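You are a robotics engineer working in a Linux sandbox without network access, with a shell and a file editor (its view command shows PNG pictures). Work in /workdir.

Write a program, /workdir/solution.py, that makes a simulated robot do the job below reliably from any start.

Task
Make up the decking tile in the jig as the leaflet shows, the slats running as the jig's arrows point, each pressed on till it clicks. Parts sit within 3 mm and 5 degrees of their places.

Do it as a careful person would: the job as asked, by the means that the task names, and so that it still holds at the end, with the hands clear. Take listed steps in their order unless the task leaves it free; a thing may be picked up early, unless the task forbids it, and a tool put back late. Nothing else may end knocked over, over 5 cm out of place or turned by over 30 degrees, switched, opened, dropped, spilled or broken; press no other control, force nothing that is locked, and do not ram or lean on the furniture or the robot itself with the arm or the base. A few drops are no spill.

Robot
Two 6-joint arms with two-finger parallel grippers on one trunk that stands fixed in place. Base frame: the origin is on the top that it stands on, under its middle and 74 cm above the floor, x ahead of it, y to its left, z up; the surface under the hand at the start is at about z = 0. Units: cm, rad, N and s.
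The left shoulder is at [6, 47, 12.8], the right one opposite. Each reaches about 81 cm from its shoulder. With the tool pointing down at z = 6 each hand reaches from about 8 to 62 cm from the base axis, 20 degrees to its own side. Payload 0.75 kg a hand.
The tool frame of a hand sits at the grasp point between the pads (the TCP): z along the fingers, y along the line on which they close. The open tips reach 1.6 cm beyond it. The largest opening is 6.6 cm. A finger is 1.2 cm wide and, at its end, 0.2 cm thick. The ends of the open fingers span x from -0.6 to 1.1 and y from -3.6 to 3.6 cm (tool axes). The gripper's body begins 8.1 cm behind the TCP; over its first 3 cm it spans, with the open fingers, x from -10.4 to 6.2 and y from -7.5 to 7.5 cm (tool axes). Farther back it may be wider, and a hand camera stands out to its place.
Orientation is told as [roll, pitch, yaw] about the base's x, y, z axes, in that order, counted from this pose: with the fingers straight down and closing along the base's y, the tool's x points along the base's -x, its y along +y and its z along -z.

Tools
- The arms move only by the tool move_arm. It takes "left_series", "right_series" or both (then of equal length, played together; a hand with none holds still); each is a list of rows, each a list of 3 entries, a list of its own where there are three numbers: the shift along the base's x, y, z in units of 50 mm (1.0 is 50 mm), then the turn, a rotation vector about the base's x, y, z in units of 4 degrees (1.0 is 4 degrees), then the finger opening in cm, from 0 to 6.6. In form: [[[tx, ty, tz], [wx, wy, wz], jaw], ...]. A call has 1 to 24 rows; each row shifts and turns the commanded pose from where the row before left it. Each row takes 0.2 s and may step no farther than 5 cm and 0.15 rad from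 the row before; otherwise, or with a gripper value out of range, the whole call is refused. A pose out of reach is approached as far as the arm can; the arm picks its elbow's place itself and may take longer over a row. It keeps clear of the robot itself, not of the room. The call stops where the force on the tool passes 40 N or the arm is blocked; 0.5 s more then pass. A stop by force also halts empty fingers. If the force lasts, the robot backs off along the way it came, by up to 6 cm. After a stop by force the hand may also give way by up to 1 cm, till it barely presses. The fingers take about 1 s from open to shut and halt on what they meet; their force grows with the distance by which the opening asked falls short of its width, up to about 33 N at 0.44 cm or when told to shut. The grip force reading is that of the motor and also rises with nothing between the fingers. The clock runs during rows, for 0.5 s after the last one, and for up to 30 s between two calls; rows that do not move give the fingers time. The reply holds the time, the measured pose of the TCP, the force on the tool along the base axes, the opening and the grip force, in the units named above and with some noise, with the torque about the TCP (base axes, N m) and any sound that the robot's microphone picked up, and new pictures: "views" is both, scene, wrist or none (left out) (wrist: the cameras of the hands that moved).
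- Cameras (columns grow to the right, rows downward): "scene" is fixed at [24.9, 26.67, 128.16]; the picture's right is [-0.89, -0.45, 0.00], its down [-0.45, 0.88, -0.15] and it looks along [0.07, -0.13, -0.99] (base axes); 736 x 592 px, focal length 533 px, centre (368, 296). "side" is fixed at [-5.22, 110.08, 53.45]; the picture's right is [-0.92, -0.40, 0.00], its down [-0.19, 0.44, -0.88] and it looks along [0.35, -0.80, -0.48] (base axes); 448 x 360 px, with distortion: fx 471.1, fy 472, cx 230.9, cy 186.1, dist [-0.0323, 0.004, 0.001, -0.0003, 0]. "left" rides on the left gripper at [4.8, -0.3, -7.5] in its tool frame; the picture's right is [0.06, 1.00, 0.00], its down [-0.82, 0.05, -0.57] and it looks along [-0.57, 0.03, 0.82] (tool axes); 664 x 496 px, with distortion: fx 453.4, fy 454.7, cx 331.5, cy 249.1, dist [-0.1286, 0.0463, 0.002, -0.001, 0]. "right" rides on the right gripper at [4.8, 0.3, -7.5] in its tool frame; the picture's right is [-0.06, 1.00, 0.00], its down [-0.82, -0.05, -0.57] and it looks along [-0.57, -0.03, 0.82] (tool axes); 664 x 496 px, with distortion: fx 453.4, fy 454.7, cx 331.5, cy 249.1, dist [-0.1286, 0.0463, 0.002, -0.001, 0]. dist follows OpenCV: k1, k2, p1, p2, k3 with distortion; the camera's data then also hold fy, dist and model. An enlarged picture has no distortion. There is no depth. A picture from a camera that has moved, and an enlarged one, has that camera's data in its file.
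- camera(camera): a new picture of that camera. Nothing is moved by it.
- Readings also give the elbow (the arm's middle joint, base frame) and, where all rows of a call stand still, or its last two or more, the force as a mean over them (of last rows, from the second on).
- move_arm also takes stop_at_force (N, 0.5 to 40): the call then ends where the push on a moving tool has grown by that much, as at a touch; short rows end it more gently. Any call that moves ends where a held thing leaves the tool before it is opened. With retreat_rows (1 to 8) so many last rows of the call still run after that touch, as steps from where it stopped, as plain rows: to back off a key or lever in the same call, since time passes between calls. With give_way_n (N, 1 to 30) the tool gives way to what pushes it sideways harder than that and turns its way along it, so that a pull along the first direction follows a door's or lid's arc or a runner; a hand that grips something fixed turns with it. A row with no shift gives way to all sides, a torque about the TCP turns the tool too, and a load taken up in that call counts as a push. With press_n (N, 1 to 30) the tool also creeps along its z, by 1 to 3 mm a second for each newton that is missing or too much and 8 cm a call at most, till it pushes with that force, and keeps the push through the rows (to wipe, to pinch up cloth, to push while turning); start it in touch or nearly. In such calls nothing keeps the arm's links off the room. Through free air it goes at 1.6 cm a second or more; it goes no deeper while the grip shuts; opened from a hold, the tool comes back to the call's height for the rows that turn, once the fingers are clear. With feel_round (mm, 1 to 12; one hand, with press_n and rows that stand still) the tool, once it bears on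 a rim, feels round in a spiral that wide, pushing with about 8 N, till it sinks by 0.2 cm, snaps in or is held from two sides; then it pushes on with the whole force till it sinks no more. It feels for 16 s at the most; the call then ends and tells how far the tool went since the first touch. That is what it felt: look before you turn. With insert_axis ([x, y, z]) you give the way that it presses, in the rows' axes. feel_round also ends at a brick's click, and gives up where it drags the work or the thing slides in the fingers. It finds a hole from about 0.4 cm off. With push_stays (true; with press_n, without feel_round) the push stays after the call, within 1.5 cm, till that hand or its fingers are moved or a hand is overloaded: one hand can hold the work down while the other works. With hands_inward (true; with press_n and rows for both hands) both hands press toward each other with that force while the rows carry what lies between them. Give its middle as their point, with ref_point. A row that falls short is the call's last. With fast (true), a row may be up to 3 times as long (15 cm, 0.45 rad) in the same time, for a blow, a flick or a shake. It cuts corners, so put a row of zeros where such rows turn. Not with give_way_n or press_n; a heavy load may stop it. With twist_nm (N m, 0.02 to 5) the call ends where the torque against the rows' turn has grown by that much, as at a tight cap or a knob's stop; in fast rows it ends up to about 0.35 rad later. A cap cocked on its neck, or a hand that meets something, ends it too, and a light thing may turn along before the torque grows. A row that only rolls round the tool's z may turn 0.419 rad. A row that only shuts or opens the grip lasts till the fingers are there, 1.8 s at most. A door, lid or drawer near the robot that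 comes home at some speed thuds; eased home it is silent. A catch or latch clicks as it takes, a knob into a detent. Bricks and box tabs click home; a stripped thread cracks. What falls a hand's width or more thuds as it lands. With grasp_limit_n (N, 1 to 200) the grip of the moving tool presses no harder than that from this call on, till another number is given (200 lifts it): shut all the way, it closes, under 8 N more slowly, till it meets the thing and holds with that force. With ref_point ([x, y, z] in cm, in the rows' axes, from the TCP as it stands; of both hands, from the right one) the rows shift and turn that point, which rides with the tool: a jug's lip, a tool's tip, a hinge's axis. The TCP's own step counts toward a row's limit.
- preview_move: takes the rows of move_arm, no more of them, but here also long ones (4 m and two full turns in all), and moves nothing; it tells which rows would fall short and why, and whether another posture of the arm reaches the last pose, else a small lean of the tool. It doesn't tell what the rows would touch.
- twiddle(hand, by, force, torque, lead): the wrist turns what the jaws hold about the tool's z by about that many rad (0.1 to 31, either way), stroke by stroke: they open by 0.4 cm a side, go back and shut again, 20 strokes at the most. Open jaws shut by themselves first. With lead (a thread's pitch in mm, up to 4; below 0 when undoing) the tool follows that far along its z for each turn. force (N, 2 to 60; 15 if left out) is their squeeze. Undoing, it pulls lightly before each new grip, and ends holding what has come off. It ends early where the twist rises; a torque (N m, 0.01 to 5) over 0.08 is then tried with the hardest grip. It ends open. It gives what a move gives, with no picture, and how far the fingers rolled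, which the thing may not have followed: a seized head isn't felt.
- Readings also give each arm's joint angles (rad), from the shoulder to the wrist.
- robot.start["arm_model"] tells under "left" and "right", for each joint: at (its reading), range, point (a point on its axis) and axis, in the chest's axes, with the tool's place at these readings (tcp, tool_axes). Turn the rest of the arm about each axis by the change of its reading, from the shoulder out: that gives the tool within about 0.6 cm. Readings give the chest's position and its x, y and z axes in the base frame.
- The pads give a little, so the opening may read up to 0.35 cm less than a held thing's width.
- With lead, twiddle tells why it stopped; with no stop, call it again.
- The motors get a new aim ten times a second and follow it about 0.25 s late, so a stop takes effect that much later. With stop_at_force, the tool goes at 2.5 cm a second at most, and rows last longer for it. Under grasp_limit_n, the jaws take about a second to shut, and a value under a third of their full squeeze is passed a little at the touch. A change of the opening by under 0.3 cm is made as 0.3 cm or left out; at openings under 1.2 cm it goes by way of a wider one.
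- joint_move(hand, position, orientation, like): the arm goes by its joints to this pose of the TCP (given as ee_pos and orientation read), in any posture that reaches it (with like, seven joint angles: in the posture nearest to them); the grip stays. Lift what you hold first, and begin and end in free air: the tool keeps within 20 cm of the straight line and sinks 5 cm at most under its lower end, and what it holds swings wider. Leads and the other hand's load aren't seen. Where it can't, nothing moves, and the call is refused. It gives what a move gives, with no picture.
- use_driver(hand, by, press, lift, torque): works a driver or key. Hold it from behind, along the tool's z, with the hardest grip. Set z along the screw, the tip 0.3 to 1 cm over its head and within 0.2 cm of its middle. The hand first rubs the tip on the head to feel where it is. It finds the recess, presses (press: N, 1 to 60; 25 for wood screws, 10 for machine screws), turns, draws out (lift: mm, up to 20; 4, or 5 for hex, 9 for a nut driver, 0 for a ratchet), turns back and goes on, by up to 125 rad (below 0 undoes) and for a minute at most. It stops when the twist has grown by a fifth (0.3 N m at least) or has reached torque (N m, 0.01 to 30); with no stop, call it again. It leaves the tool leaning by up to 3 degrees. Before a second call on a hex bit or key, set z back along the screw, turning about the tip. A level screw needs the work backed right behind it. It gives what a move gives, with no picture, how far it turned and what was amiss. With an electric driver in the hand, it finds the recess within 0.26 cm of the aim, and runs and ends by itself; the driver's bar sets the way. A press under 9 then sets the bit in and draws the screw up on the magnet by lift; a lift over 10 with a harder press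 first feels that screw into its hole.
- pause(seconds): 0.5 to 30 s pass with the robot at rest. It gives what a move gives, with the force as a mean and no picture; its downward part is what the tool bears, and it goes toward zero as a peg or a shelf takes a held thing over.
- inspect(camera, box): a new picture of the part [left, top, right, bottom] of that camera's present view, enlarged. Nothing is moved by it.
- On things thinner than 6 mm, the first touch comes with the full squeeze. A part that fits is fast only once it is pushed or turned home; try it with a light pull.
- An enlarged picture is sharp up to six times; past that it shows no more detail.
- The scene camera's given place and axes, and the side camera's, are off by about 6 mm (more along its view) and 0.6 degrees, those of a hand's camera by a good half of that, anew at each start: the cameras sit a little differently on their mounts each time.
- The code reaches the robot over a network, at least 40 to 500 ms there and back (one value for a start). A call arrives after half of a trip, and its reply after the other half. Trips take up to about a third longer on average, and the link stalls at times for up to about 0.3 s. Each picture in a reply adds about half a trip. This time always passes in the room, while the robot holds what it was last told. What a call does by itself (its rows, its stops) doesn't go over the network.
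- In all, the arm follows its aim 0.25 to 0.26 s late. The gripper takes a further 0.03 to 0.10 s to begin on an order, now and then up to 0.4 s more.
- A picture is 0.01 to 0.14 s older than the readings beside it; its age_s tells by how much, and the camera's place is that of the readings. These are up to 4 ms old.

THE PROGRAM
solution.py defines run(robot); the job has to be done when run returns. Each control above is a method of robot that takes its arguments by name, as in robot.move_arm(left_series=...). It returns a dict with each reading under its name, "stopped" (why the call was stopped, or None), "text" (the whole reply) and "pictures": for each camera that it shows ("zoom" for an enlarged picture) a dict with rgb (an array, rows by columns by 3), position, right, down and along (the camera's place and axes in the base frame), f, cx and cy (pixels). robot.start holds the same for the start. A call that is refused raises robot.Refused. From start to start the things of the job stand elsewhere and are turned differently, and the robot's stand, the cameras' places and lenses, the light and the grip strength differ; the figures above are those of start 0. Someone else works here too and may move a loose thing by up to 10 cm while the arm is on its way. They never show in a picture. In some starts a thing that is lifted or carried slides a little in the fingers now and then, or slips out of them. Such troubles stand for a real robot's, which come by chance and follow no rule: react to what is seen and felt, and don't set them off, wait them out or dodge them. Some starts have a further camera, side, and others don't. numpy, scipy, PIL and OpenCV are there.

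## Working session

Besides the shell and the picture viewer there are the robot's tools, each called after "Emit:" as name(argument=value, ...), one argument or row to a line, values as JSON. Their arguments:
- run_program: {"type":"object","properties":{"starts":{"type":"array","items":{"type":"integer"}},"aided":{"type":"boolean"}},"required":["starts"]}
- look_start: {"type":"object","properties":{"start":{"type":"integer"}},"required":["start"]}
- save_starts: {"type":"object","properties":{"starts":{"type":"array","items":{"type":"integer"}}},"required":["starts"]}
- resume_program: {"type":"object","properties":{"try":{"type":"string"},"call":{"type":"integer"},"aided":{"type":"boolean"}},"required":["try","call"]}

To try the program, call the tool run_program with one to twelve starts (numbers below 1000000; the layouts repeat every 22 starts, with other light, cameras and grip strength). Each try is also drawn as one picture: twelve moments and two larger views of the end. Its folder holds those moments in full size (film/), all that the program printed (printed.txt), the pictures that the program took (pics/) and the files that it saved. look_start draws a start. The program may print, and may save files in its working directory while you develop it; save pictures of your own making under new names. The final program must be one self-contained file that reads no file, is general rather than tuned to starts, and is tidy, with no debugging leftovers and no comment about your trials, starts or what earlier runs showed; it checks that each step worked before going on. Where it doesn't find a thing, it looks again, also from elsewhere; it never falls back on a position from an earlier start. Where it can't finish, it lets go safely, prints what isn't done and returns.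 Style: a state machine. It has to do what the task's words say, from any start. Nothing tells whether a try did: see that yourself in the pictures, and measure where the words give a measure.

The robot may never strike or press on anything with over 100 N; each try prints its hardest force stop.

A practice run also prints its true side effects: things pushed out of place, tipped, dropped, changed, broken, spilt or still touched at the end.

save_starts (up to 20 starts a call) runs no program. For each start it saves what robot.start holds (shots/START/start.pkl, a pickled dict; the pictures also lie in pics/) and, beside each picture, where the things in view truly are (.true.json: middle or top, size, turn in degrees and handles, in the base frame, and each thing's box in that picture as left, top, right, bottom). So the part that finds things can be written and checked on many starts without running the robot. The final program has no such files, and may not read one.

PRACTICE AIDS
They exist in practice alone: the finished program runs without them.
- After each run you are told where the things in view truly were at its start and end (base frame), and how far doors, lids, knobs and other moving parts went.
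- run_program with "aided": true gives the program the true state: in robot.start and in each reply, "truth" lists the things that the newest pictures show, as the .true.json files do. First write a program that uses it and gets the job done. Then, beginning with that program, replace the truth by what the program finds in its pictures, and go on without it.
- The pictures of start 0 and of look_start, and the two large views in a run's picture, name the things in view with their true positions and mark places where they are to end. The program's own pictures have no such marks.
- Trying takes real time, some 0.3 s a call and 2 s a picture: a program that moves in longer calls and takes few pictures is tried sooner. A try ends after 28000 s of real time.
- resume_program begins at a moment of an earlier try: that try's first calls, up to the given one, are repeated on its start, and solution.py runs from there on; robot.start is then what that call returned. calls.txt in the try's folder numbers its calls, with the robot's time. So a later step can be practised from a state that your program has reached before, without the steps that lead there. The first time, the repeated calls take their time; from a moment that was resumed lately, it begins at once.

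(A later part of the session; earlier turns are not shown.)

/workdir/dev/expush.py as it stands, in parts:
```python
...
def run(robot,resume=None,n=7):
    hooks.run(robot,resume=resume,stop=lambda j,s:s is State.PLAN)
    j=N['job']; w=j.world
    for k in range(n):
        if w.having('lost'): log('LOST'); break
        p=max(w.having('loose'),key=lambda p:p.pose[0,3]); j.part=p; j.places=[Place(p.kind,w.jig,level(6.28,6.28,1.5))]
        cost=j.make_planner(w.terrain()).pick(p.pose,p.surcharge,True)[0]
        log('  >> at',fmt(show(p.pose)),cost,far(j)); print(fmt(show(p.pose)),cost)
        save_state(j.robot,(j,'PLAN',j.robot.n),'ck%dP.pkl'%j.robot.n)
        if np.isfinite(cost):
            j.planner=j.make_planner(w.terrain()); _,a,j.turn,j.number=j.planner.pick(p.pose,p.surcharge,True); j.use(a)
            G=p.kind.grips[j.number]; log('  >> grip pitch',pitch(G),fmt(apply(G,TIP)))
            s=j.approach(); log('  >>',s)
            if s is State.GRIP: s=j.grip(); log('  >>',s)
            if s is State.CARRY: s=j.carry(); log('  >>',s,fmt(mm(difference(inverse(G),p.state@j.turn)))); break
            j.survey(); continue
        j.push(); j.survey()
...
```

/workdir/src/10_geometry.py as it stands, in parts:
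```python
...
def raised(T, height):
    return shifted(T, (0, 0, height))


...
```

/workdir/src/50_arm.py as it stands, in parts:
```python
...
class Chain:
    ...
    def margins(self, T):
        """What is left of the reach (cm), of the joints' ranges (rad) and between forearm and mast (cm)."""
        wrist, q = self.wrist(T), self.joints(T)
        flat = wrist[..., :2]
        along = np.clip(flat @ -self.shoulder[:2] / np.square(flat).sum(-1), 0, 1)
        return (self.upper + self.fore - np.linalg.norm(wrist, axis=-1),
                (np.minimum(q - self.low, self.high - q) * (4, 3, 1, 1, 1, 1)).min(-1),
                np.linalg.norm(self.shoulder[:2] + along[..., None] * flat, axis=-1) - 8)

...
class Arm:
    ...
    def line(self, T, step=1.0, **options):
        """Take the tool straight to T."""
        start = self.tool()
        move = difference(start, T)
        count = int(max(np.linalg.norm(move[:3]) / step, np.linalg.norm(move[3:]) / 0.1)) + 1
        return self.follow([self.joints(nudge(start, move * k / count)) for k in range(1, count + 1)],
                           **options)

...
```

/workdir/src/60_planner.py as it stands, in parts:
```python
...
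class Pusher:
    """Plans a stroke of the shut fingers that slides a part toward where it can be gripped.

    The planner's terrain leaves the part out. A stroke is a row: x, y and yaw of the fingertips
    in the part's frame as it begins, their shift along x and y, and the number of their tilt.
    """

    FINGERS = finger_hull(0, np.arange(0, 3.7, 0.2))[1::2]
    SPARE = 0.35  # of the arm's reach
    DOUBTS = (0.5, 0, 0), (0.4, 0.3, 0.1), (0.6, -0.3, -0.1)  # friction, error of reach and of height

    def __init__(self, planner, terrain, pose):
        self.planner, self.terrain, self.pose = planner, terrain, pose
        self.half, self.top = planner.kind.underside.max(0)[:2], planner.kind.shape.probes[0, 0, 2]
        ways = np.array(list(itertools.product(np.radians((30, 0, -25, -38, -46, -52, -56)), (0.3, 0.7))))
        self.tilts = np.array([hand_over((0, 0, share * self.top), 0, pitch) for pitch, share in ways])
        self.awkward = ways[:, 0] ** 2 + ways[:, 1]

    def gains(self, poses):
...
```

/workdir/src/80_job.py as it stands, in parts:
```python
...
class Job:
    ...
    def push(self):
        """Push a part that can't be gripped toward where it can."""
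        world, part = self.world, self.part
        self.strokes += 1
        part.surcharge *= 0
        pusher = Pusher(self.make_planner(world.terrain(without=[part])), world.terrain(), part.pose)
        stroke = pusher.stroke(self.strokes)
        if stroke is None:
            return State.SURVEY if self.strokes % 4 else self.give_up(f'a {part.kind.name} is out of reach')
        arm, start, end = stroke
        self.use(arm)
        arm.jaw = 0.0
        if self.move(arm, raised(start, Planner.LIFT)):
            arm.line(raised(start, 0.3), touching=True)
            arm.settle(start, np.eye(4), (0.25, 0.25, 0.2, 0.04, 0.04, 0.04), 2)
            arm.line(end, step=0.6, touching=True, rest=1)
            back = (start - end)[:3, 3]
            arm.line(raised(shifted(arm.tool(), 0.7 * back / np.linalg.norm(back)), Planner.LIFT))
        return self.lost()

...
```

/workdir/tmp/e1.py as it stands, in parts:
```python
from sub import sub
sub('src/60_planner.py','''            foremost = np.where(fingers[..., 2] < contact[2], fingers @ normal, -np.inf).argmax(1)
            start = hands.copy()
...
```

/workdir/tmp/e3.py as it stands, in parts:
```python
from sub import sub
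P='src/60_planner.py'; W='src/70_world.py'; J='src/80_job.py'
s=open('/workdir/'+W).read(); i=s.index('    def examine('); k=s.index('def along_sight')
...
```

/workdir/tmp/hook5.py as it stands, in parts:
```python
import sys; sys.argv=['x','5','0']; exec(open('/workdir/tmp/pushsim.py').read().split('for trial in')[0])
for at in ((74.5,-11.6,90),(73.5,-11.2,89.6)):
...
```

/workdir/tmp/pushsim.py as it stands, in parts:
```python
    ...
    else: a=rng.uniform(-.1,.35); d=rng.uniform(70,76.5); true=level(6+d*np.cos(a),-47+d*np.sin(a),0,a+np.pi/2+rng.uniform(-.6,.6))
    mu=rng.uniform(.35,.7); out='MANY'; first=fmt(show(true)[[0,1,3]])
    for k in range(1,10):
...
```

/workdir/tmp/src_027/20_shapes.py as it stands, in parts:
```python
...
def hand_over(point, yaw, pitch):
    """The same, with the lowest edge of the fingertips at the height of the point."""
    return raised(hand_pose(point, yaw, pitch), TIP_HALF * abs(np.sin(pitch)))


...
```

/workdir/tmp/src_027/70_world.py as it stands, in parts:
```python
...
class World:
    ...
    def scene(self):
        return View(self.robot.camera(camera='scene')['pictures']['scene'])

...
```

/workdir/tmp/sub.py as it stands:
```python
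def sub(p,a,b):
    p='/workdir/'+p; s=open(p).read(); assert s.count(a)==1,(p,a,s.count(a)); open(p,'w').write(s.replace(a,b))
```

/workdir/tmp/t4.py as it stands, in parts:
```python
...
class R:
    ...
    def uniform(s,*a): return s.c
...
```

Emit:
run_program(
  starts=[5,27,49,71,93],
  aided=true,
)

```text
start 5: the program ran to its end; ended at 307 s after 99 calls; force stops 0; side effects: none; picture: runs/030_start5/film.png
truly, at the start (base frame, cm): corner joiner middle [54.1, 39.8, 0.9], turned -62.0 degrees; tile mat middle [32.2, 50.8, 1.1], turned 10.0 degrees; tile mat middle [23.2, 30.9, 1.1], turned -71.0 degrees; tile mat middle [41.2, 31.6, 1.1], turned -83.0 degrees; tile mat middle [55.0, 52.0, 1.1], turned 101.0 degrees; dark slat middle [18.3, 4.9, 0.9], turned -56.0 degrees; pale slat middle [31.6, -22.4, 0.9], turned -96.0 degrees; dark slat middle [13.3, -25.3, 0.9], turned -100.0 degrees; dark slat middle [56.5, -13.7, 0.9], turned -97.0 degrees; pale slat middle [50.4, -15.2, 0.9], turned -87.0 degrees; dark slat middle [23.6, -25.6, 0.9], turned -69.0 degrees; dark slat middle [22.4, -36.6, 0.9], turned 171.0 degrees; pale slat middle [55.5, 1.4, 0.9], turned 90.0 degrees; dark slat middle [40.6, -18.6, 0.9], turned -103.0 degrees; dark slat middle [60.7, -36.5, 0.9], turned 151.0 degrees; pale slat middle [41.8, -33.6, 0.9], turned 102.0 degrees
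truly, at the end (base frame, cm): corner joiner middle [54.1, 39.8, 0.9], turned -62.0 degrees; tile mat middle [32.2, 50.8, 1.1], turned 10.0 degrees; tile mat middle [23.2, 30.9, 1.1], turned -71.0 degrees; tile mat middle [41.2, 31.6, 1.1], turned -83.0 degrees; tile mat middle [55.0, 52.0, 1.1], turned 101.0 degrees; dark slat middle [18.3, 4.9, 0.9], turned -56.0 degrees; pale slat middle [31.6, -22.4, 0.9], turned -96.0 degrees; dark slat middle [13.3, -25.3, 0.9], turned -100.0 degrees; dark slat middle [56.5, -13.7, 0.9], turned -97.0 degrees; pale slat middle [50.4, -15.2, 0.9], turned -87.0 degrees; dark slat middle [23.6, -25.6, 0.9], turned -69.0 degrees; dark slat middle [22.4, -36.6, 0.9], turned 171.0 degrees; pale slat middle [55.5, 1.4, 0.9], turned 90.0 degrees; dark slat middle [40.6, -18.6, 0.9], turned -103.0 degrees; dark slat middle [60.7, -36.5, 0.9], turned 151.0 degrees; pale slat middle [41.8, -33.6, 0.9], turned 102.0 degrees
moves 0 calls 30 real 151
[75.7 -15 0 110 0] inf
[75 -12.8 0 100.3 0] inf
[74.6 -11.8 0 93.3 0] inf
[74.5 -11.7 0 91 0] inf
[74.4 -11.7 0 89.8 0] inf
[74.1 -11.8 0 87.4 0] inf
[72.4 -12 0 67.1 0] inf

start 27: the program ran to its end; ended at 231 s after 65 calls; force stops 0; side effects: tile slat12 is still touched; picture: runs/030_start27/film.png
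truly, at the start (base frame, cm): corner joiner middle [54.1, 39.8, 0.9], turned -62.0 degrees; tile mat middle [32.2, 50.8, 1.1], turned 10.0 degrees; tile mat middle [23.2, 30.9, 1.1], turned -71.0 degrees; tile mat middle [41.2, 31.6, 1.1], turned -83.0 degrees; tile mat middle [55.0, 52.0, 1.1], turned 101.0 degrees; dark slat middle [18.3, 4.9, 0.9], turned -56.0 degrees; pale slat middle [31.6, -22.4, 0.9], turned -96.0 degrees; dark slat middle [13.3, -25.3, 0.9], turned -100.0 degrees; dark slat middle [56.5, -13.7, 0.9], turned -97.0 degrees; pale slat middle [50.4, -15.2, 0.9], turned -87.0 degrees; dark slat middle [23.6, -25.6, 0.9], turned -69.0 degrees; dark slat middle [22.4, -36.6, 0.9], turned 171.0 degrees; pale slat middle [55.5, 1.4, 0.9], turned 90.0 degrees; dark slat middle [40.6, -18.6, 0.9], turned -103.0 degrees; dark slat middle [60.7, -36.5, 0.9], turned 151.0 degrees; pale slat middle [41.8, -33.6, 0.9], turned 102.0 degrees
truly, at the end (base frame, cm): corner joiner middle [54.1, 39.8, 0.9], turned -62.0 degrees; tile mat middle [32.2, 50.8, 1.1], turned 10.0 degrees; tile mat middle [23.2, 30.9, 1.1], turned -71.0 degrees; tile mat middle [41.2, 31.6, 1.1], turned -83.0 degrees; tile mat middle [55.0, 52.0, 1.1], turned 101.0 degrees; dark slat middle [18.3, 4.9, 0.9], turned -56.0 degrees; pale slat middle [31.6, -22.4, 0.9], turned -96.0 degrees; dark slat middle [13.3, -25.3, 0.9], turned -100.0 degrees; dark slat middle [56.5, -13.7, 0.9], turned -97.0 degrees; pale slat middle [50.4, -15.2, 0.9], turned -87.0 degrees; dark slat middle [23.6, -25.6, 0.9], turned -69.0 degrees; dark slat middle [22.4, -36.6, 0.9], turned 171.0 degrees; pale slat middle [55.5, 1.4, 0.9], turned 90.0 degrees; dark slat middle [40.6, -18.6, 0.9],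 turned -103.0 degrees; dark slat middle [60.7, -36.5, 0.9], turned 151.0 degrees; pale slat middle [41.8, -33.6, 0.9], turned 102.0 degrees
moves 0 calls 27 real 147
[75.9 -14.6 0 110.1 0] inf
[73.7 -11.3 0 92.3 0] inf
[72 -11.6 0 77.4 0] inf
[65.9 -11.8 0 42.9 0] 2.376161495015301

start 49: the program ran to its end; ended at 313 s after 99 calls; force stops 0; side effects: tile slat12 is still touched; picture: runs/030_start49/film.png
truly, at the start (base frame, cm): corner joiner middle [54.1, 39.8, 0.9], turned -62.0 degrees; tile mat middle [32.2, 50.8, 1.1], turned 10.0 degrees; tile mat middle [23.2, 30.9, 1.1], turned -71.0 degrees; tile mat middle [41.2, 31.6, 1.1], turned -83.0 degrees; tile mat middle [55.0, 52.0, 1.1], turned 101.0 degrees; dark slat middle [18.3, 4.9, 0.9], turned -56.0 degrees; pale slat middle [31.6, -22.4, 0.9], turned -96.0 degrees; dark slat middle [13.3, -25.3, 0.9], turned -100.0 degrees; dark slat middle [56.5, -13.7, 0.9], turned -97.0 degrees; pale slat middle [50.4, -15.2, 0.9], turned -87.0 degrees; dark slat middle [23.6, -25.6, 0.9], turned -69.0 degrees; dark slat middle [22.4, -36.6, 0.9], turned 171.0 degrees; pale slat middle [55.5, 1.4, 0.9], turned 90.0 degrees; dark slat middle [40.6, -18.6, 0.9], turned -103.0 degrees; dark slat middle [60.7, -36.5, 0.9], turned 151.0 degrees; pale slat middle [41.8, -33.6, 0.9], turned 102.0 degrees
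truly, at the end (base frame, cm): corner joiner middle [54.1, 39.8, 0.9], turned -62.0 degrees; tile mat middle [32.2, 50.8, 1.1], turned 10.0 degrees; tile mat middle [23.2, 30.9, 1.1], turned -71.0 degrees; tile mat middle [41.2, 31.6, 1.1], turned -83.0 degrees; tile mat middle [55.0, 52.0, 1.1], turned 101.0 degrees; dark slat middle [18.3, 4.9, 0.9], turned -56.0 degrees; pale slat middle [31.6, -22.4, 0.9], turned -96.0 degrees; dark slat middle [13.3, -25.3, 0.9], turned -100.0 degrees; dark slat middle [56.5, -13.7, 0.9], turned -97.0 degrees; pale slat middle [50.4, -15.2, 0.9], turned -87.0 degrees; dark slat middle [23.6, -25.6, 0.9], turned -69.0 degrees; dark slat middle [22.4, -36.6, 0.9], turned 171.0 degrees; pale slat middle [55.5, 1.4, 0.9], turned 90.0 degrees; dark slat middle [40.6, -18.6, 0.9], turned -103.0 degrees; dark slat middle [60.7, -36.5, 0.9], turned 151.0 degrees; pale slat middle [41.8, -33.6, 0.9], turned 102.0 degrees
moves 0 calls 29 real 147
[75.9 -14.7 0 110.1 0] inf
[73.8 -11.4 0 94.2 0] inf
[73.8 -11.4 0 94.1 0] inf
[73.4 -11.4 0 91.5 0] inf
[73.1 -11.5 0 88.2 0] inf
[72.5 -11.6 0 85.1 0] inf
[69.2 -11.3 0 51.4 0] 3.4382464099297376

start 71: the program ran to its end; ended at 244 s after 71 calls; force stops 0; side effects: none; picture: runs/030_start71/film.png
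truly, at the start (base frame, cm): corner joiner middle [54.1, 39.8, 0.9], turned -62.0 degrees; tile mat middle [32.2, 50.8, 1.1], turned 10.0 degrees; tile mat middle [23.2, 30.9, 1.1], turned -71.0 degrees; tile mat middle [41.2, 31.6, 1.1], turned -83.0 degrees; tile mat middle [55.0, 52.0, 1.1], turned 101.0 degrees; dark slat middle [18.3, 4.9, 0.9], turned -56.0 degrees; pale slat middle [31.6, -22.4, 0.9], turned -96.0 degrees; dark slat middle [13.3, -25.3, 0.9], turned -100.0 degrees; dark slat middle [56.5, -13.7, 0.9], turned -97.0 degrees; pale slat middle [50.4, -15.2, 0.9], turned -87.0 degrees; dark slat middle [23.6, -25.6, 0.9], turned -69.0 degrees; dark slat middle [22.4, -36.6, 0.9], turned 171.0 degrees; pale slat middle [55.5, 1.4, 0.9], turned 90.0 degrees; dark slat middle [40.6, -18.6, 0.9], turned -103.0 degrees; dark slat middle [60.7, -36.5, 0.9], turned 151.0 degrees; pale slat middle [41.8, -33.6, 0.9], turned 102.0 degrees
truly, at the end (base frame, cm): corner joiner middle [54.1, 39.8, 0.9], turned -62.0 degrees; tile mat middle [32.2, 50.8, 1.1], turned 10.0 degrees; tile mat middle [23.2, 30.9, 1.1], turned -71.0 degrees; tile mat middle [41.2, 31.6, 1.1], turned -83.0 degrees; tile mat middle [55.0, 52.0, 1.1], turned 101.0 degrees; dark slat middle [18.3, 4.9, 0.9], turned -56.0 degrees; pale slat middle [31.6, -22.4, 0.9], turned -96.0 degrees; dark slat middle [13.3, -25.3, 0.9], turned -100.0 degrees; dark slat middle [56.5, -13.7, 0.9], turned -97.0 degrees; pale slat middle [50.4, -15.2, 0.9], turned -87.0 degrees; dark slat middle [23.6, -25.6, 0.9], turned -69.0 degrees; dark slat middle [22.4, -36.6, 0.9], turned 171.0 degrees; pale slat middle [55.5, 1.4, 0.9], turned 90.0 degrees; dark slat middle [40.6, -18.6, 0.9],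 turned -103.0 degrees; dark slat middle [60.7, -36.5, 0.9], turned 151.0 degrees; pale slat middle [41.8, -33.6, 0.9], turned 102.0 degrees
moves 0 calls 30 real 162
[75.9 -14.9 0 109.9 0] inf
[75.2 -12 0 95.1 0] inf
[74.9 -11.5 0 92.4 0] inf
[74.8 -10.8 0 90.4 0] inf
[74.8 -10.2 0 90.6 0] inf
[74.8 -10.2 0 90.6 0] inf
[74.8 -10.2 0 90.6 0] inf

start 93: the program ran to its end; ended at 158 s after 44 calls; force stops 0; side effects: none; picture: runs/030_start93/film.png
truly, at the start (base frame, cm): corner joiner middle [54.1, 39.8, 0.9], turned -62.0 degrees; tile mat middle [32.2, 50.8, 1.1], turned 10.0 degrees; tile mat middle [23.2, 30.9, 1.1], turned -71.0 degrees; tile mat middle [41.2, 31.6, 1.1], turned -83.0 degrees; tile mat middle [55.0, 52.0, 1.1], turned 101.0 degrees; dark slat middle [18.3, 4.9, 0.9], turned -56.0 degrees; pale slat middle [31.6, -22.4, 0.9], turned -96.0 degrees; dark slat middle [13.3, -25.3, 0.9], turned -100.0 degrees; dark slat middle [56.5, -13.7, 0.9], turned -97.0 degrees; pale slat middle [50.4, -15.2, 0.9], turned -87.0 degrees; dark slat middle [23.6, -25.6, 0.9], turned -69.0 degrees; dark slat middle [22.4, -36.6, 0.9], turned 171.0 degrees; pale slat middle [55.5, 1.4, 0.9], turned 90.0 degrees; dark slat middle [40.6, -18.6, 0.9], turned -103.0 degrees; dark slat middle [60.7, -36.5, 0.9], turned 151.0 degrees; pale slat middle [41.8, -33.6, 0.9], turned 102.0 degrees
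truly, at the end (base frame, cm): corner joiner middle [54.1, 39.8, 0.9], turned -62.0 degrees; tile mat middle [32.2, 50.8, 1.1], turned 10.0 degrees; tile mat middle [23.2, 30.9, 1.1], turned -71.0 degrees; tile mat middle [41.2, 31.6, 1.1], turned -83.0 degrees; tile mat middle [55.0, 52.0, 1.1], turned 101.0 degrees; dark slat middle [18.3, 4.9, 0.9], turned -56.0 degrees; pale slat middle [31.6, -22.4, 0.9], turned -96.0 degrees; dark slat middle [13.3, -25.3, 0.9], turned -100.0 degrees; dark slat middle [56.5, -13.7, 0.9], turned -97.0 degrees; pale slat middle [50.4, -15.2, 0.9], turned -87.0 degrees; dark slat middle [23.6, -25.6, 0.9], turned -69.0 degrees; dark slat middle [22.4, -36.6, 0.9], turned 171.0 degrees; pale slat middle [55.5, 1.4, 0.9], turned 90.0 degrees; dark slat middle [40.6, -18.6, 0.9], turned -103.0 degrees; dark slat middle [60.7, -36.5, 0.9], turned 151.0 degrees; pale slat middle [41.8, -33.6, 0.9], turned 102.0 degrees
moves 0 calls 28 real 156
[75.9 -14.9 0 109.7 0] inf
[75.1 -11.7 0 91.4 0] inf
[75.1 -11.7 0 91.5 0] inf
[75.1 -11.7 0 91.5 0] inf
[75.1 -11.7 0 91.5 0] inf
[75.1 -11.7 0 91.5 0] inf
[75.1 -11.7 0 91.5 0] inf
```

```bash
cd /workdir; for s in 5 27 49 71 93; do echo; grep -E ">>|#[0-9]+ [a-z]+ [a-z]+ |LOST|Error" runs/030_start$s/log.txt | grep -v " ov" | cut -c1-170; done
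```

```text
  >> at [75.7 -15 0 110 0] inf []
  >> push [75.7 -15 0 110 0] right pitch -52 yaw 27 from [77.9 -21.9 0.9] to [71.5 -17.8 0.9]
  >> at [75 -12.8 0 100.3 0] inf []
  >> push [75 -12.8 0 100.3 0] right pitch -46 yaw 23 from [75.9 -19.9 0.9] to [72.7 -17.8 0.9]
  >> at [74.6 -11.8 0 93.3 0] inf []
  >> push [74.6 -11.8 0 93.3 0] right pitch -46 yaw 17 from [74.9 -18.9 0.9] to [70.8 -16.9 0.9]
  >> at [74.5 -11.7 0 91 0] inf []
  >> push [74.5 -11.7 0 91 0] right pitch -52 yaw 2 from [75.7 -19.5 1.6] to [73.5 -17.7 1.6]
  >> at [74.4 -11.7 0 89.8 0] inf []
  >> push [74.4 -11.7 0 89.8 0] right pitch -56 yaw 31 from [77 -17 1.7] to [73.1 -18.5 1.7]
  >> at [74.1 -11.8 0 87.4 0] inf []
  >> push [74.1 -11.8 0 87.4 0] right pitch -56 yaw 32 from [76.8 -16.5 1.7] to [71.9 -16.7 1.7]
  >> at [72.4 -12 0 67.1 0] inf []
  >> push [72.4 -12 0 67.1 0] right pitch -46 yaw 31 from [73.9 -14.8 1.6] to [63.9 -12.8 1.6]

  >> at [75.9 -14.6 0 110.1 0] inf []
  >> push [75.9 -14.6 0 110.1 0] right pitch -56 yaw 19 from [78.7 -20.8 1.7] to [72.9 -17.3 1.6]
  >> at [73.7 -11.3 0 92.3 0] inf []
  >> push [73.7 -11.3 0 92.3 0] right pitch -56 yaw 18 from [76.6 -16.1 1.7] to [72.5 -16.6 1.7]
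  >> at [72 -11.6 0 77.4 0] inf []
  >> push [72 -11.6 0 77.4 0] right pitch -56 yaw 40 from [74.9 -13.8 1.7] to [64.7 -14.9 1.6]
  >> at [65.9 -11.8 0 42.9 0] 2.376161495015301 []
  >> grip pitch -38 [0 0 1.1]
  >> State.GRIP
  >> State.CARRY
  >> State.SET_DOWN [-0.2 -0.1 -0.5 0 0.1 -0.4]

  >> at [75.9 -14.7 0 110.1 0] inf []
  >> push [75.9 -14.7 0 110.1 0] right pitch -56 yaw 17 from [78.8 -20.8 1.7] to [73.2 -17.9 1.6]
  >> at [73.8 -11.4 0 94.2 0] inf []
  >> push [73.8 -11.4 0 94.2 0] right pitch -56 yaw 22 from [76.8 -16.1 1.7] to [71.2 -13.8 1.6]
  >> at [73.8 -11.4 0 94.1 0] inf []
  >> push [73.8 -11.4 0 94.1 0] right pitch -56 yaw 14 from [77.1 -17.1 1.7] to [72.7 -16.5 1.6]
  >> at [73.4 -11.4 0 91.5 0] inf []
  >> push [73.4 -11.4 0 91.5 0] right pitch -56 yaw 16 from [76.8 -16.3 1.7] to [71.4 -17.1 1.6]
  >> at [73.1 -11.5 0 88.2 0] inf []
  >> push [73.1 -11.5 0 88.2 0] right pitch -56 yaw 36 from [75.6 -14.5 1.7] to [69 -15.5 1.6]
  >> at [72.5 -11.6 0 85.1 0] inf []
  >> push [72.5 -11.6 0 85.1 0] right pitch -56 yaw 38 from [75.6 -15.1 1.7] to [67.7 -15.4 1.6]
  >> at [69.2 -11.3 0 51.4 0] 3.4382464099297376 []
  >> grip pitch -44 [0 0 1.1]
  >> State.GRIP
  >> State.CARRY
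  >> State.SET_DOWN [-0.8 1 -3.4 0.1 1.1 0.2]

  >> at [75.9 -14.9 0 109.9 0] inf []
  >> push [75.9 -14.9 0 109.9 0] right pitch -52 yaw 24 from [77.7 -21.7 0.9] to [71.5 -17.4 0.9]
  >> at [75.2 -12 0 95.1 0] inf []
  >> push [75.2 -12 0 95.1 0] right pitch -52 yaw 30 from [76.5 -19.3 0.9] to [72.9 -17.2 0.9]
  >> at [74.9 -11.5 0 92.4 0] inf []
  >> push [74.9 -11.5 0 92.4 0] right pitch -52 yaw 17 from [76.4 -19.6 0.9] to [73.3 -17.3 0.9]
  >> at [74.8 -10.8 0 90.4 0] inf []
  >> push [74.8 -10.8 0 90.4 0] right pitch -52 yaw 20 from [75.1 -18.5 0.9] to [72.6 -16.5 0.9]
  >> at [74.8 -10.2 0 90.6 0] inf []
  >> push [74.8 -10.2 0 90.6 0] NONE
  >> at [74.8 -10.2 0 90.6 0] inf []
  >> push [74.8 -10.2 0 90.6 0] NONE
  >> at [74.8 -10.2 0 90.6 0] inf []
  >> push [74.8 -10.2 0 90.6 0] NONE

  >> at [75.9 -14.9 0 109.7 0] inf []
  >> push [75.9 -14.9 0 109.7 0] right pitch -52 yaw 21 from [78.3 -21.8 0.9] to [72 -18 0.9]
  >> at [75.1 -11.7 0 91.4 0] inf []
  >> push [75.1 -11.7 0 91.4 0] NONE
  >> at [75.1 -11.7 0 91.5 0] inf []
  >> push [75.1 -11.7 0 91.5 0] NONE
  >> at [75.1 -11.7 0 91.5 0] inf []
  >> push [75.1 -11.7 0 91.5 0] NONE
  >> at [75.1 -11.7 0 91.5 0] inf []
  >> push [75.1 -11.7 0 91.5 0] NONE
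  >> at [75.1 -11.7 0 91.5 0] inf []
  >> push [75.1 -11.7 0 91.5 0] NONE
  >> at [75.1 -11.7 0 91.5 0] inf []
  >> push [75.1 -11.7 0 91.5 0] NONE
```

```bash
cd /workdir/tmp; python - <<'E'
from sub import sub
sub('src/50_arm.py','(4, 3, 1, 1, 1, 1)','(4, 8, 1, 1, 1, 1)')
sub('src/60_planner.py','''        ways = np.array(list(itertools.product(np.radians((30, 0, -25, -38, -46, -52, -56)), (0.3, 0.7))))
        self.tilts = np.array([hand_over((0, 0, share * self.top), 0, pitch) for pitch, share in ways])
        self.awkward = ways[:, 0] ** 2 + ways[:, 1]
''','''        pitches = np.radians((30, 0, -25, -38, -46, -52, -56, -58))
        shares = np.interp(-pitches, (0.6, 0.9), (0.3, 0.7))  # fingers that lie flat touch only near the top
        self.tilts = np.array([hand_over((0, 0, share * self.top), 0, pitch) for pitch, share in zip(pitches, shares)])
        self.awkward = pitches ** 2 + shares
''')
sub('src/60_planner.py','DOUBTS = (0.5, 0, 0), (0.4, 0.3, 0.1), (0.6, -0.3, -0.1)','DOUBTS = (0.45, 0, 0), (0.35, 0.3, 0.1), (0.5, -0.3, -0.1)')
sub('src/80_job.py','''            arm.line(end, step=0.6, touching=True, rest=1)
''','''            arm.line(raised(end, -0.25), step=0.6, touching=True, rest=1)
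''')
sub('tmp/pushsim.py','mu=rng.uniform(.35,.7)','mu=rng.uniform(.3,.55)')
E
cd ..; python tmp/pushsim.py 5 10 v > tmp/o5.txt & (python tmp/pushsim.py r 6; python tmp/pushsim.py 19 3 v; python tmp/pushsim.py 4 3 v) > tmp/o4.txt; wait; cat tmp/o5.txt tmp/o4.txt; python - <<'E'
import cv2,glob
f=sorted(glob.glob('/workdir/runs/030_start71/pics/*scene.png'))[-1]; g=sorted(glob.glob('/workdir/runs/030_start93/pics/*scene.png'))[-1]; h=sorted(glob.glob('/workdir/runs/030_start5/pics/*scene.png'))[-1]
import numpy as np
cv2.imwrite('/workdir/tmp/a.png',np.hstack([cv2.resize(cv2.imread(x),(552,444)) for x in (f,g,h)]))
E
```

```text
   [75.6 -15 110] pitch 56 yaw 18 [79.4 -21.7 1.7] [73.2 -17.6 1.7] 
   [73.7 -11.2 91.8] pitch 58 yaw 16 [76.6 -15.2 1.7] [68.6 -15 1.7] 
ok2 [68.6 -10.4 57.9] 3.7
   [75.7 -14.6 110] pitch 56 yaw 33 [78.1 -21.1 1.7] [72.3 -17.5 1.7] 
   [74.3 -11.7 88.5] pitch 58 yaw 16 [77.1 -16.1 1.7] [66.8 -15.8 1.7] 
ok2 [69.4 -10.5 39.4] 3.2
   [75.7 -15.1 110] pitch 58 yaw 39 [73.6 -9.2 1.7] [71.7 -18 1.7] 
   [76.8 -21.3 139.6] pitch 58 yaw 35 [77.9 -18.7 1.7] [70.1 -26.2 1.7] 
ok2 [69.7 -28.8 158.2] 2.3
   [76.4 -15.9 110] pitch 58 yaw 37 [74.1 -9.6 1.7] [73.4 -18.6 1.7] 
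   [78.4 -21.6 146.4] pitch 58 yaw 31 [77.4 -17.3 1.7] [72.6 -27 1.7] 
ok2 [75.9 -28.7 -165] 2.8
   [75.3 -15 110] pitch 56 yaw 18 [79.1 -21.3 1.7] [73.2 -17.7 1.7] 
   [73.1 -11.6 85] pitch 56 yaw 11 [75.6 -14.2 1.7] [64.5 -15 1.7] 
ok2 [64.6 -11.3 47.1] 2.3
   [75.3 -15.4 110] pitch 58 yaw 42 [72.8 -9 1.7] [71.5 -17.5 1.7] 
   [76.6 -21.4 137.8] pitch 58 yaw 33 [77.6 -18.1 1.7] [67.9 -26.2 1.7] 
ok2 [68.7 -29.5 169.8] 1.8
   [76 -14.2 110] pitch 56 yaw 23 [78.3 -20.9 1.7] [73.6 -17.5 1.7] 
   [74.4 -11.1 91.1] pitch 58 yaw 15 [77.2 -17.1 1.7] [70.6 -13.9 1.7] 
ok2 [70.5 -8.6 60.5] 6.2
   [75.6 -14.8 110] pitch 56 yaw 18 [79.1 -21.4 1.7] [73.4 -17.5 1.7] 
   [73.4 -11.2 85.9] pitch 58 yaw 11 [76 -14.8 1.7] [66 -15.4 1.7] 
ok2 [66.5 -10.8 47.5] 2.5
   [74.9 -15.4 110] pitch 58 yaw 42 [73 -8.8 1.7] [71.9 -17.2 1.7] 
   [76.5 -21.4 138.4] pitch 56 yaw 37 [76.9 -17.8 1.7] [68.4 -27 1.7] 
ok2 [70.2 -30.1 177.7] 1.9
   [75.3 -14.8 110] pitch 52 yaw 30 [77.8 -21.4 1.6] [72.2 -17.5 1.6] 
   [73.4 -11.6 87.2] pitch 58 yaw 10 [76.5 -16 1.7] [66.4 -15.2 1.7] 
ok2 [67.5 -10.2 40.6] 2.8
5 ok2 ok2 ok2 ok2 ok2 ok2 ok2 ok2 ok2 ok2 159s
r ok1 ok1 ok1 ok1 ok1 ok2 64s
   [-1.8 -23.8 105] pitch 52 yaw 176 [-5.1 -27.5 1.6] [5.6 -23.6 1.6] 
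ok1 [6.7 -19.8 139.8] 2.0
   [-1.7 -23.5 105] pitch 52 yaw 175 [-5.1 -27.6 1.6] [5.5 -23.8 1.6] 
ok1 [4.6 -20 151] 2.2
   [-1.7 -24 105] pitch 52 yaw -169 [-3.9 -28.6 1.6] [6.1 -25.9 1.6] 
ok1 [5.2 -21.4 147.2] 2.1
19 ok1 ok1 ok1 25s
   [73.4 -21.8 120.7] pitch 52 yaw 39 [75.2 -19 1.6] [65.7 -23.9 1.6] 
ok1 [64.8 -27 141.9] 2.1
   [73.4 -21.5 120.7] pitch 52 yaw 39 [75.2 -18.9 1.6] [65.7 -23.8 1.6] 
ok1 [65.6 -26.8 152.6] 1.9
   [73.4 -22 120.7] pitch 52 yaw 1 [75.2 -19.3 1.6] [65.2 -25 1.6] 
ok1 [65 -27.8 154.8] 1.7
4 ok1 ok1 ok1 30s
```

View /workdir/tmp/a.png

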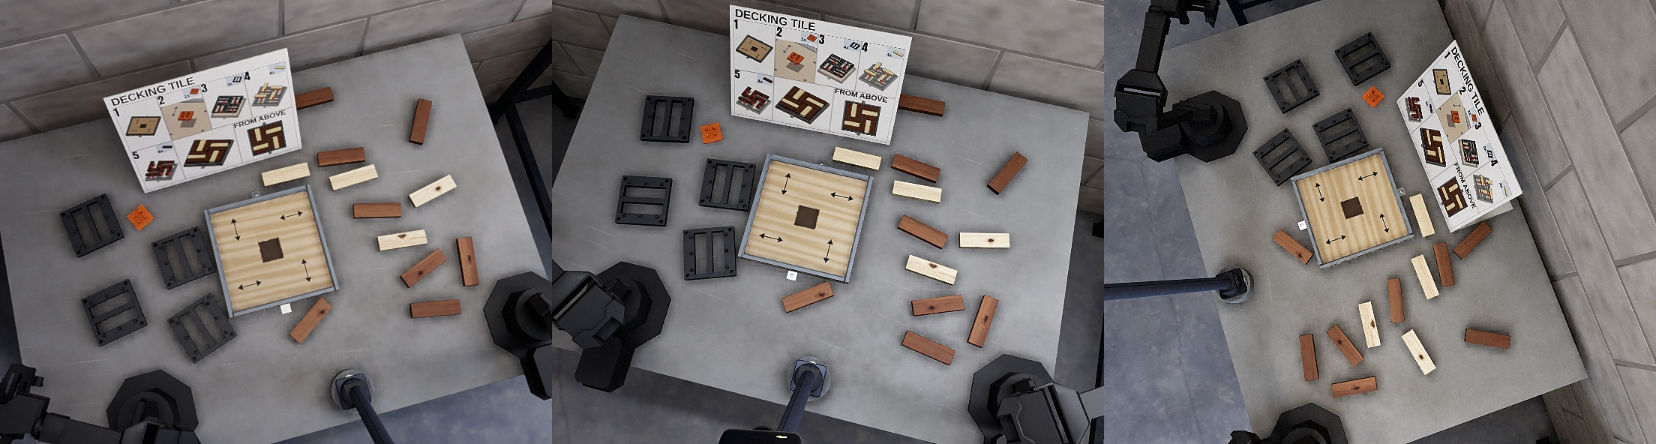

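```bash
cd /workdir; sed -i 's/; print(fmt(show(p.pose)),cost)//' dev/expush.py; cat solution.py
```

```text
import sys; sys.path.insert(0,'/workdir/dev')
import expush
def run(robot): expush.run(robot)
```

Emit:
run_program(
  starts=[5,27,49,71,93,115],
  aided=true,
)

```text
start 5: the program ran to its end; ended at 224 s after 70 calls; force stops 0; side effects: tile slat12 is still touched; picture: runs/031_start5/film.png
truly, at the start (base frame, cm): corner joiner middle [54.1, 39.8, 0.9], turned -62.0 degrees; tile mat middle [32.2, 50.8, 1.1], turned 10.0 degrees; tile mat middle [23.2, 30.9, 1.1], turned -71.0 degrees; tile mat middle [41.2, 31.6, 1.1], turned -83.0 degrees; tile mat middle [55.0, 52.0, 1.1], turned 101.0 degrees; dark slat middle [18.3, 4.9, 0.9], turned -56.0 degrees; pale slat middle [31.6, -22.4, 0.9], turned -96.0 degrees; dark slat middle [13.3, -25.3, 0.9], turned -100.0 degrees; dark slat middle [56.5, -13.7, 0.9], turned -97.0 degrees; pale slat middle [50.4, -15.2, 0.9], turned -87.0 degrees; dark slat middle [23.6, -25.6, 0.9], turned -69.0 degrees; dark slat middle [22.4, -36.6, 0.9], turned 171.0 degrees; pale slat middle [55.5, 1.4, 0.9], turned 90.0 degrees; dark slat middle [40.6, -18.6, 0.9], turned -103.0 degrees; dark slat middle [60.7, -36.5, 0.9], turned 151.0 degrees; pale slat middle [41.8, -33.6, 0.9], turned 102.0 degrees
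truly, at the end (base frame, cm): corner joiner middle [54.1, 39.8, 0.9], turned -62.0 degrees; tile mat middle [32.2, 50.8, 1.1], turned 10.0 degrees; tile mat middle [23.2, 30.9, 1.1], turned -71.0 degrees; tile mat middle [41.2, 31.6, 1.1], turned -83.0 degrees; tile mat middle [55.0, 52.0, 1.1], turned 101.0 degrees; dark slat middle [18.3, 4.9, 0.9], turned -56.0 degrees; pale slat middle [31.6, -22.4, 0.9], turned -96.0 degrees; dark slat middle [13.3, -25.3, 0.9], turned -100.0 degrees; dark slat middle [56.5, -13.7, 0.9], turned -97.0 degrees; pale slat middle [50.4, -15.2, 0.9], turned -87.0 degrees; dark slat middle [23.6, -25.6, 0.9], turned -69.0 degrees; dark slat middle [22.4, -36.6, 0.9], turned 171.0 degrees; pale slat middle [55.5, 1.4, 0.9], turned 90.0 degrees; dark slat middle [40.6, -18.6, 0.9], turned -103.0 degrees; dark slat middle [60.7, -36.5, 0.9], turned 151.0 degrees; pale slat middle [41.8, -33.6, 0.9], turned 102.0 degrees
moves 0 calls 30 real 132

start 27: the program ran to its end; ended at 231 s after 64 calls; force stops 0; side effects: tile slat12 is still touched; picture: runs/031_start27/film.png
truly, at the start (base frame, cm): corner joiner middle [54.1, 39.8, 0.9], turned -62.0 degrees; tile mat middle [32.2, 50.8, 1.1], turned 10.0 degrees; tile mat middle [23.2, 30.9, 1.1], turned -71.0 degrees; tile mat middle [41.2, 31.6, 1.1], turned -83.0 degrees; tile mat middle [55.0, 52.0, 1.1], turned 101.0 degrees; dark slat middle [18.3, 4.9, 0.9], turned -56.0 degrees; pale slat middle [31.6, -22.4, 0.9], turned -96.0 degrees; dark slat middle [13.3, -25.3, 0.9], turned -100.0 degrees; dark slat middle [56.5, -13.7, 0.9], turned -97.0 degrees; pale slat middle [50.4, -15.2, 0.9], turned -87.0 degrees; dark slat middle [23.6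, -25.6, 0.9], turned -69.0 degrees; dark slat middle [22.4, -36.6, 0.9], turned 171.0 degrees; pale slat middle [55.5, 1.4, 0.9], turned 90.0 degrees; dark slat middle [40.6, -18.6, 0.9], turned -103.0 degrees; dark slat middle [60.7, -36.5, 0.9], turned 151.0 degrees; pale slat middle [41.8, -33.6, 0.9], turned 102.0 degrees
truly, at the end (base frame, cm): corner joiner middle [54.1, 39.8, 0.9], turned -62.0 degrees; tile mat middle [32.2, 50.8, 1.1], turned 10.0 degrees; tile mat middle [23.2, 30.9, 1.1], turned -71.0 degrees; tile mat middle [41.2, 31.6, 1.1], turned -83.0 degrees; tile mat middle [55.0, 52.0, 1.1], turned 101.0 degrees; dark slat middle [18.3, 4.9, 0.9], turned -56.0 degrees; pale slat middle [31.6, -22.4, 0.9], turned -96.0 degrees; dark slat middle [13.3, -25.3, 0.9], turned -100.0 degrees; dark slat middle [56.5, -13.7, 0.9], turned -97.0 degrees; pale slat middle [50.4, -15.2, 0.9], turned -87.0 degrees; dark slat middle [23.6, -25.6, 0.9], turned -69.0 degrees; dark slat middle [22.4, -36.6, 0.9], turned 171.0 degrees; pale slat middle [55.5, 1.4, 0.9], turned 90.0 degrees; dark slat middle [40.6, -18.6, 0.9], turned -103.0 degrees; dark slat middle [60.7, -36.5, 0.9], turned 151.0 degrees; pale slat middle [41.8, -33.6, 0.9], turned 102.0 degrees
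moves 0 calls 27 real 143

start 49: the program ran to its end; ended at 219 s after 67 calls; force stops 0; side effects: tile slat12 is still touched; picture: runs/031_start49/film.png
truly, at the start (base frame, cm): corner joiner middle [54.1, 39.8, 0.9], turned -62.0 degrees; tile mat middle [32.2, 50.8, 1.1], turned 10.0 degrees; tile mat middle [23.2, 30.9, 1.1], turned -71.0 degrees; tile mat middle [41.2, 31.6, 1.1], turned -83.0 degrees; tile mat middle [55.0, 52.0, 1.1], turned 101.0 degrees; dark slat middle [18.3, 4.9, 0.9], turned -56.0 degrees; pale slat middle [31.6, -22.4, 0.9], turned -96.0 degrees; dark slat middle [13.3, -25.3, 0.9], turned -100.0 degrees; dark slat middle [56.5, -13.7, 0.9], turned -97.0 degrees; pale slat middle [50.4, -15.2, 0.9], turned -87.0 degrees; dark slat middle [23.6, -25.6, 0.9], turned -69.0 degrees; dark slat middle [22.4, -36.6, 0.9], turned 171.0 degrees; pale slat middle [55.5, 1.4, 0.9], turned 90.0 degrees; dark slat middle [40.6, -18.6, 0.9], turned -103.0 degrees; dark slat middle [60.7, -36.5, 0.9], turned 151.0 degrees; pale slat middle [41.8, -33.6, 0.9], turned 102.0 degrees
truly, at the end (base frame, cm): corner joiner middle [54.1, 39.8, 0.9], turned -62.0 degrees; tile mat middle [32.2, 50.8, 1.1], turned 10.0 degrees; tile mat middle [23.2, 30.9, 1.1], turned -71.0 degrees; tile mat middle [41.2, 31.6, 1.1], turned -83.0 degrees; tile mat middle [55.0, 52.0, 1.1], turned 101.0 degrees; dark slat middle [18.3, 4.9, 0.9], turned -56.0 degrees; pale slat middle [31.6, -22.4, 0.9], turned -96.0 degrees; dark slat middle [13.3, -25.3, 0.9], turned -100.0 degrees; dark slat middle [56.5, -13.7, 0.9], turned -97.0 degrees; pale slat middle [50.4, -15.2, 0.9], turned -87.0 degrees; dark slat middle [23.6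, -25.6, 0.9], turned -69.0 degrees; dark slat middle [22.4, -36.6, 0.9], turned 171.0 degrees; pale slat middle [55.5, 1.4, 0.9], turned 90.0 degrees; dark slat middle [40.6, -18.6, 0.9], turned -103.0 degrees; dark slat middle [60.7, -36.5, 0.9], turned 151.0 degrees; pale slat middle [41.8, -33.6, 0.9], turned 102.0 degrees
moves 0 calls 26 real 125

start 71: the program ran to its end; ended at 240 s after 70 calls; force stops 0; side effects: tile slat12 is still touched; tile slat12 does not stay where it was left; picture: runs/031_start71/film.png
truly, at the start (base frame, cm): corner joiner middle [54.1, 39.8, 0.9], turned -62.0 degrees; tile mat middle [32.2, 50.8, 1.1], turned 10.0 degrees; tile mat middle [23.2, 30.9, 1.1], turned -71.0 degrees; tile mat middle [41.2, 31.6, 1.1], turned -83.0 degrees; tile mat middle [55.0, 52.0, 1.1], turned 101.0 degrees; dark slat middle [18.3, 4.9, 0.9], turned -56.0 degrees; pale slat middle [31.6, -22.4, 0.9], turned -96.0 degrees; dark slat middle [13.3, -25.3, 0.9], turned -100.0 degrees; dark slat middle [56.5, -13.7, 0.9], turned -97.0 degrees; pale slat middle [50.4, -15.2, 0.9], turned -87.0 degrees; dark slat middle [23.6, -25.6, 0.9], turned -69.0 degrees; dark slat middle [22.4, -36.6, 0.9], turned 171.0 degrees; pale slat middle [55.5, 1.4, 0.9], turned 90.0 degrees; dark slat middle [40.6, -18.6, 0.9], turned -103.0 degrees; dark slat middle [60.7, -36.5, 0.9], turned 151.0 degrees; pale slat middle [41.8, -33.6, 0.9], turned 102.0 degrees
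truly, at the end (base frame, cm): corner joiner middle [54.1, 39.8, 0.9], turned -62.0 degrees; tile mat middle [32.2, 50.8, 1.1], turned 10.0 degrees; tile mat middle [23.2, 30.9, 1.1], turned -71.0 degrees; tile mat middle [41.2, 31.6, 1.1], turned -83.0 degrees; tile mat middle [55.0, 52.0, 1.1], turned 101.0 degrees; dark slat middle [18.3, 4.9, 0.9], turned -56.0 degrees; pale slat middle [31.6, -22.4, 0.9], turned -96.0 degrees; dark slat middle [13.3, -25.3, 0.9], turned -100.0 degrees; dark slat middle [56.5, -13.7, 0.9], turned -97.0 degrees; pale slat middle [50.4, -15.2, 0.9], turned -87.0 degrees; dark slat middle [23.6, -25.6, 0.9], turned -69.0 degrees; dark slat middle [22.4, -36.6, 0.9], turned 171.0 degrees; pale slat middle [55.5, 1.4, 0.9], turned 90.0 degrees; dark slat middle [40.6, -18.6, 0.9], turned -103.0 degrees; dark slat middle [60.7, -36.5, 0.9], turned 151.0 degrees; pale slat middle [41.8, -33.6, 0.9], turned 102.0 degrees
moves 0 calls 29 real 142

start 93: the program ran to its end; ended at 235 s after 71 calls; force stops 0; side effects: tile slat12 is still touched; picture: runs/031_start93/film.png
truly, at the start (base frame, cm): corner joiner middle [54.1, 39.8, 0.9], turned -62.0 degrees; tile mat middle [32.2, 50.8, 1.1], turned 10.0 degrees; tile mat middle [23.2, 30.9, 1.1], turned -71.0 degrees; tile mat middle [41.2, 31.6, 1.1], turned -83.0 degrees; tile mat middle [55.0, 52.0, 1.1], turned 101.0 degrees; dark slat middle [18.3, 4.9, 0.9], turned -56.0 degrees; pale slat middle [31.6, -22.4, 0.9], turned -96.0 degrees; dark slat middle [13.3, -25.3, 0.9], turned -100.0 degrees; dark slat middle [56.5, -13.7, 0.9], turned -97.0 degrees; pale slat middle [50.4, -15.2, 0.9], turned -87.0 degrees; dark slat middle [23.6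, -25.6, 0.9], turned -69.0 degrees; dark slat middle [22.4, -36.6, 0.9], turned 171.0 degrees; pale slat middle [55.5, 1.4, 0.9], turned 90.0 degrees; dark slat middle [40.6, -18.6, 0.9], turned -103.0 degrees; dark slat middle [60.7, -36.5, 0.9], turned 151.0 degrees; pale slat middle [41.8, -33.6, 0.9], turned 102.0 degrees
truly, at the end (base frame, cm): corner joiner middle [54.1, 39.8, 0.9], turned -62.0 degrees; tile mat middle [32.2, 50.8, 1.1], turned 10.0 degrees; tile mat middle [23.2, 30.9, 1.1], turned -71.0 degrees; tile mat middle [41.2, 31.6, 1.1], turned -83.0 degrees; tile mat middle [55.0, 52.0, 1.1], turned 101.0 degrees; dark slat middle [18.3, 4.9, 0.9], turned -56.0 degrees; pale slat middle [31.6, -22.4, 0.9], turned -96.0 degrees; dark slat middle [13.3, -25.3, 0.9], turned -100.0 degrees; dark slat middle [56.5, -13.7, 0.9], turned -97.0 degrees; pale slat middle [50.4, -15.2, 0.9], turned -87.0 degrees; dark slat middle [23.6, -25.6, 0.9], turned -69.0 degrees; dark slat middle [22.4, -36.6, 0.9], turned 171.0 degrees; pale slat middle [55.5, 1.4, 0.9], turned 90.0 degrees; dark slat middle [40.6, -18.6, 0.9], turned -103.0 degrees; dark slat middle [60.7, -36.5, 0.9], turned 151.0 degrees; pale slat middle [41.8, -33.6, 0.9], turned 102.0 degrees
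moves 0 calls 28 real 138

start 115: the program ran to its end; ended at 235 s after 66 calls; force stops 0; side effects: tile slat12 is still touched; tile slat12 does not stay where it was left; picture: runs/031_start115/film.png
truly, at the start (base frame, cm): corner joiner middle [54.1, 39.8, 0.9], turned -62.0 degrees; tile mat middle [32.2, 50.8, 1.1], turned 10.0 degrees; tile mat middle [23.2, 30.9, 1.1], turned -71.0 degrees; tile mat middle [41.2, 31.6, 1.1], turned -83.0 degrees; tile mat middle [55.0, 52.0, 1.1], turned 101.0 degrees; dark slat middle [18.3, 4.9, 0.9], turned -56.0 degrees; pale slat middle [31.6, -22.4, 0.9], turned -96.0 degrees; dark slat middle [13.3, -25.3, 0.9], turned -100.0 degrees; dark slat middle [56.5, -13.7, 0.9], turned -97.0 degrees; pale slat middle [50.4, -15.2, 0.9], turned -87.0 degrees; dark slat middle [23.6, -25.6, 0.9], turned -69.0 degrees; dark slat middle [22.4, -36.6, 0.9], turned 171.0 degrees; pale slat middle [55.5, 1.4, 0.9], turned 90.0 degrees; dark slat middle [40.6, -18.6, 0.9], turned -103.0 degrees; dark slat middle [60.7, -36.5, 0.9], turned 151.0 degrees; pale slat middle [41.8, -33.6, 0.9], turned 102.0 degrees
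truly, at the end (base frame, cm): corner joiner middle [54.1, 39.8, 0.9], turned -62.0 degrees; tile mat middle [32.2, 50.8, 1.1], turned 10.0 degrees; tile mat middle [23.2, 30.9, 1.1], turned -71.0 degrees; tile mat middle [41.2, 31.6, 1.1], turned -83.0 degrees; tile mat middle [55.0, 52.0, 1.1], turned 101.0 degrees; dark slat middle [18.3, 4.9, 0.9], turned -56.0 degrees; pale slat middle [31.6, -22.4, 0.9], turned -96.0 degrees; dark slat middle [13.3, -25.3, 0.9], turned -100.0 degrees; dark slat middle [56.5, -13.7, 0.9], turned -97.0 degrees; pale slat middle [50.4, -15.2, 0.9], turned -87.0 degrees; dark slat middle [23.6, -25.6, 0.9], turned -69.0 degrees; dark slat middle [22.4, -36.6, 0.9], turned 171.0 degrees; pale slat middle [55.5, 1.4, 0.9], turned 90.0 degrees; dark slat middle [40.6, -18.6, 0.9], turned -103.0 degrees; dark slat middle [60.7, -36.5, 0.9], turned 151.0 degrees; pale slat middle [41.8, -33.6, 0.9], turned 102.0 degrees
moves 0 calls 28 real 127
```

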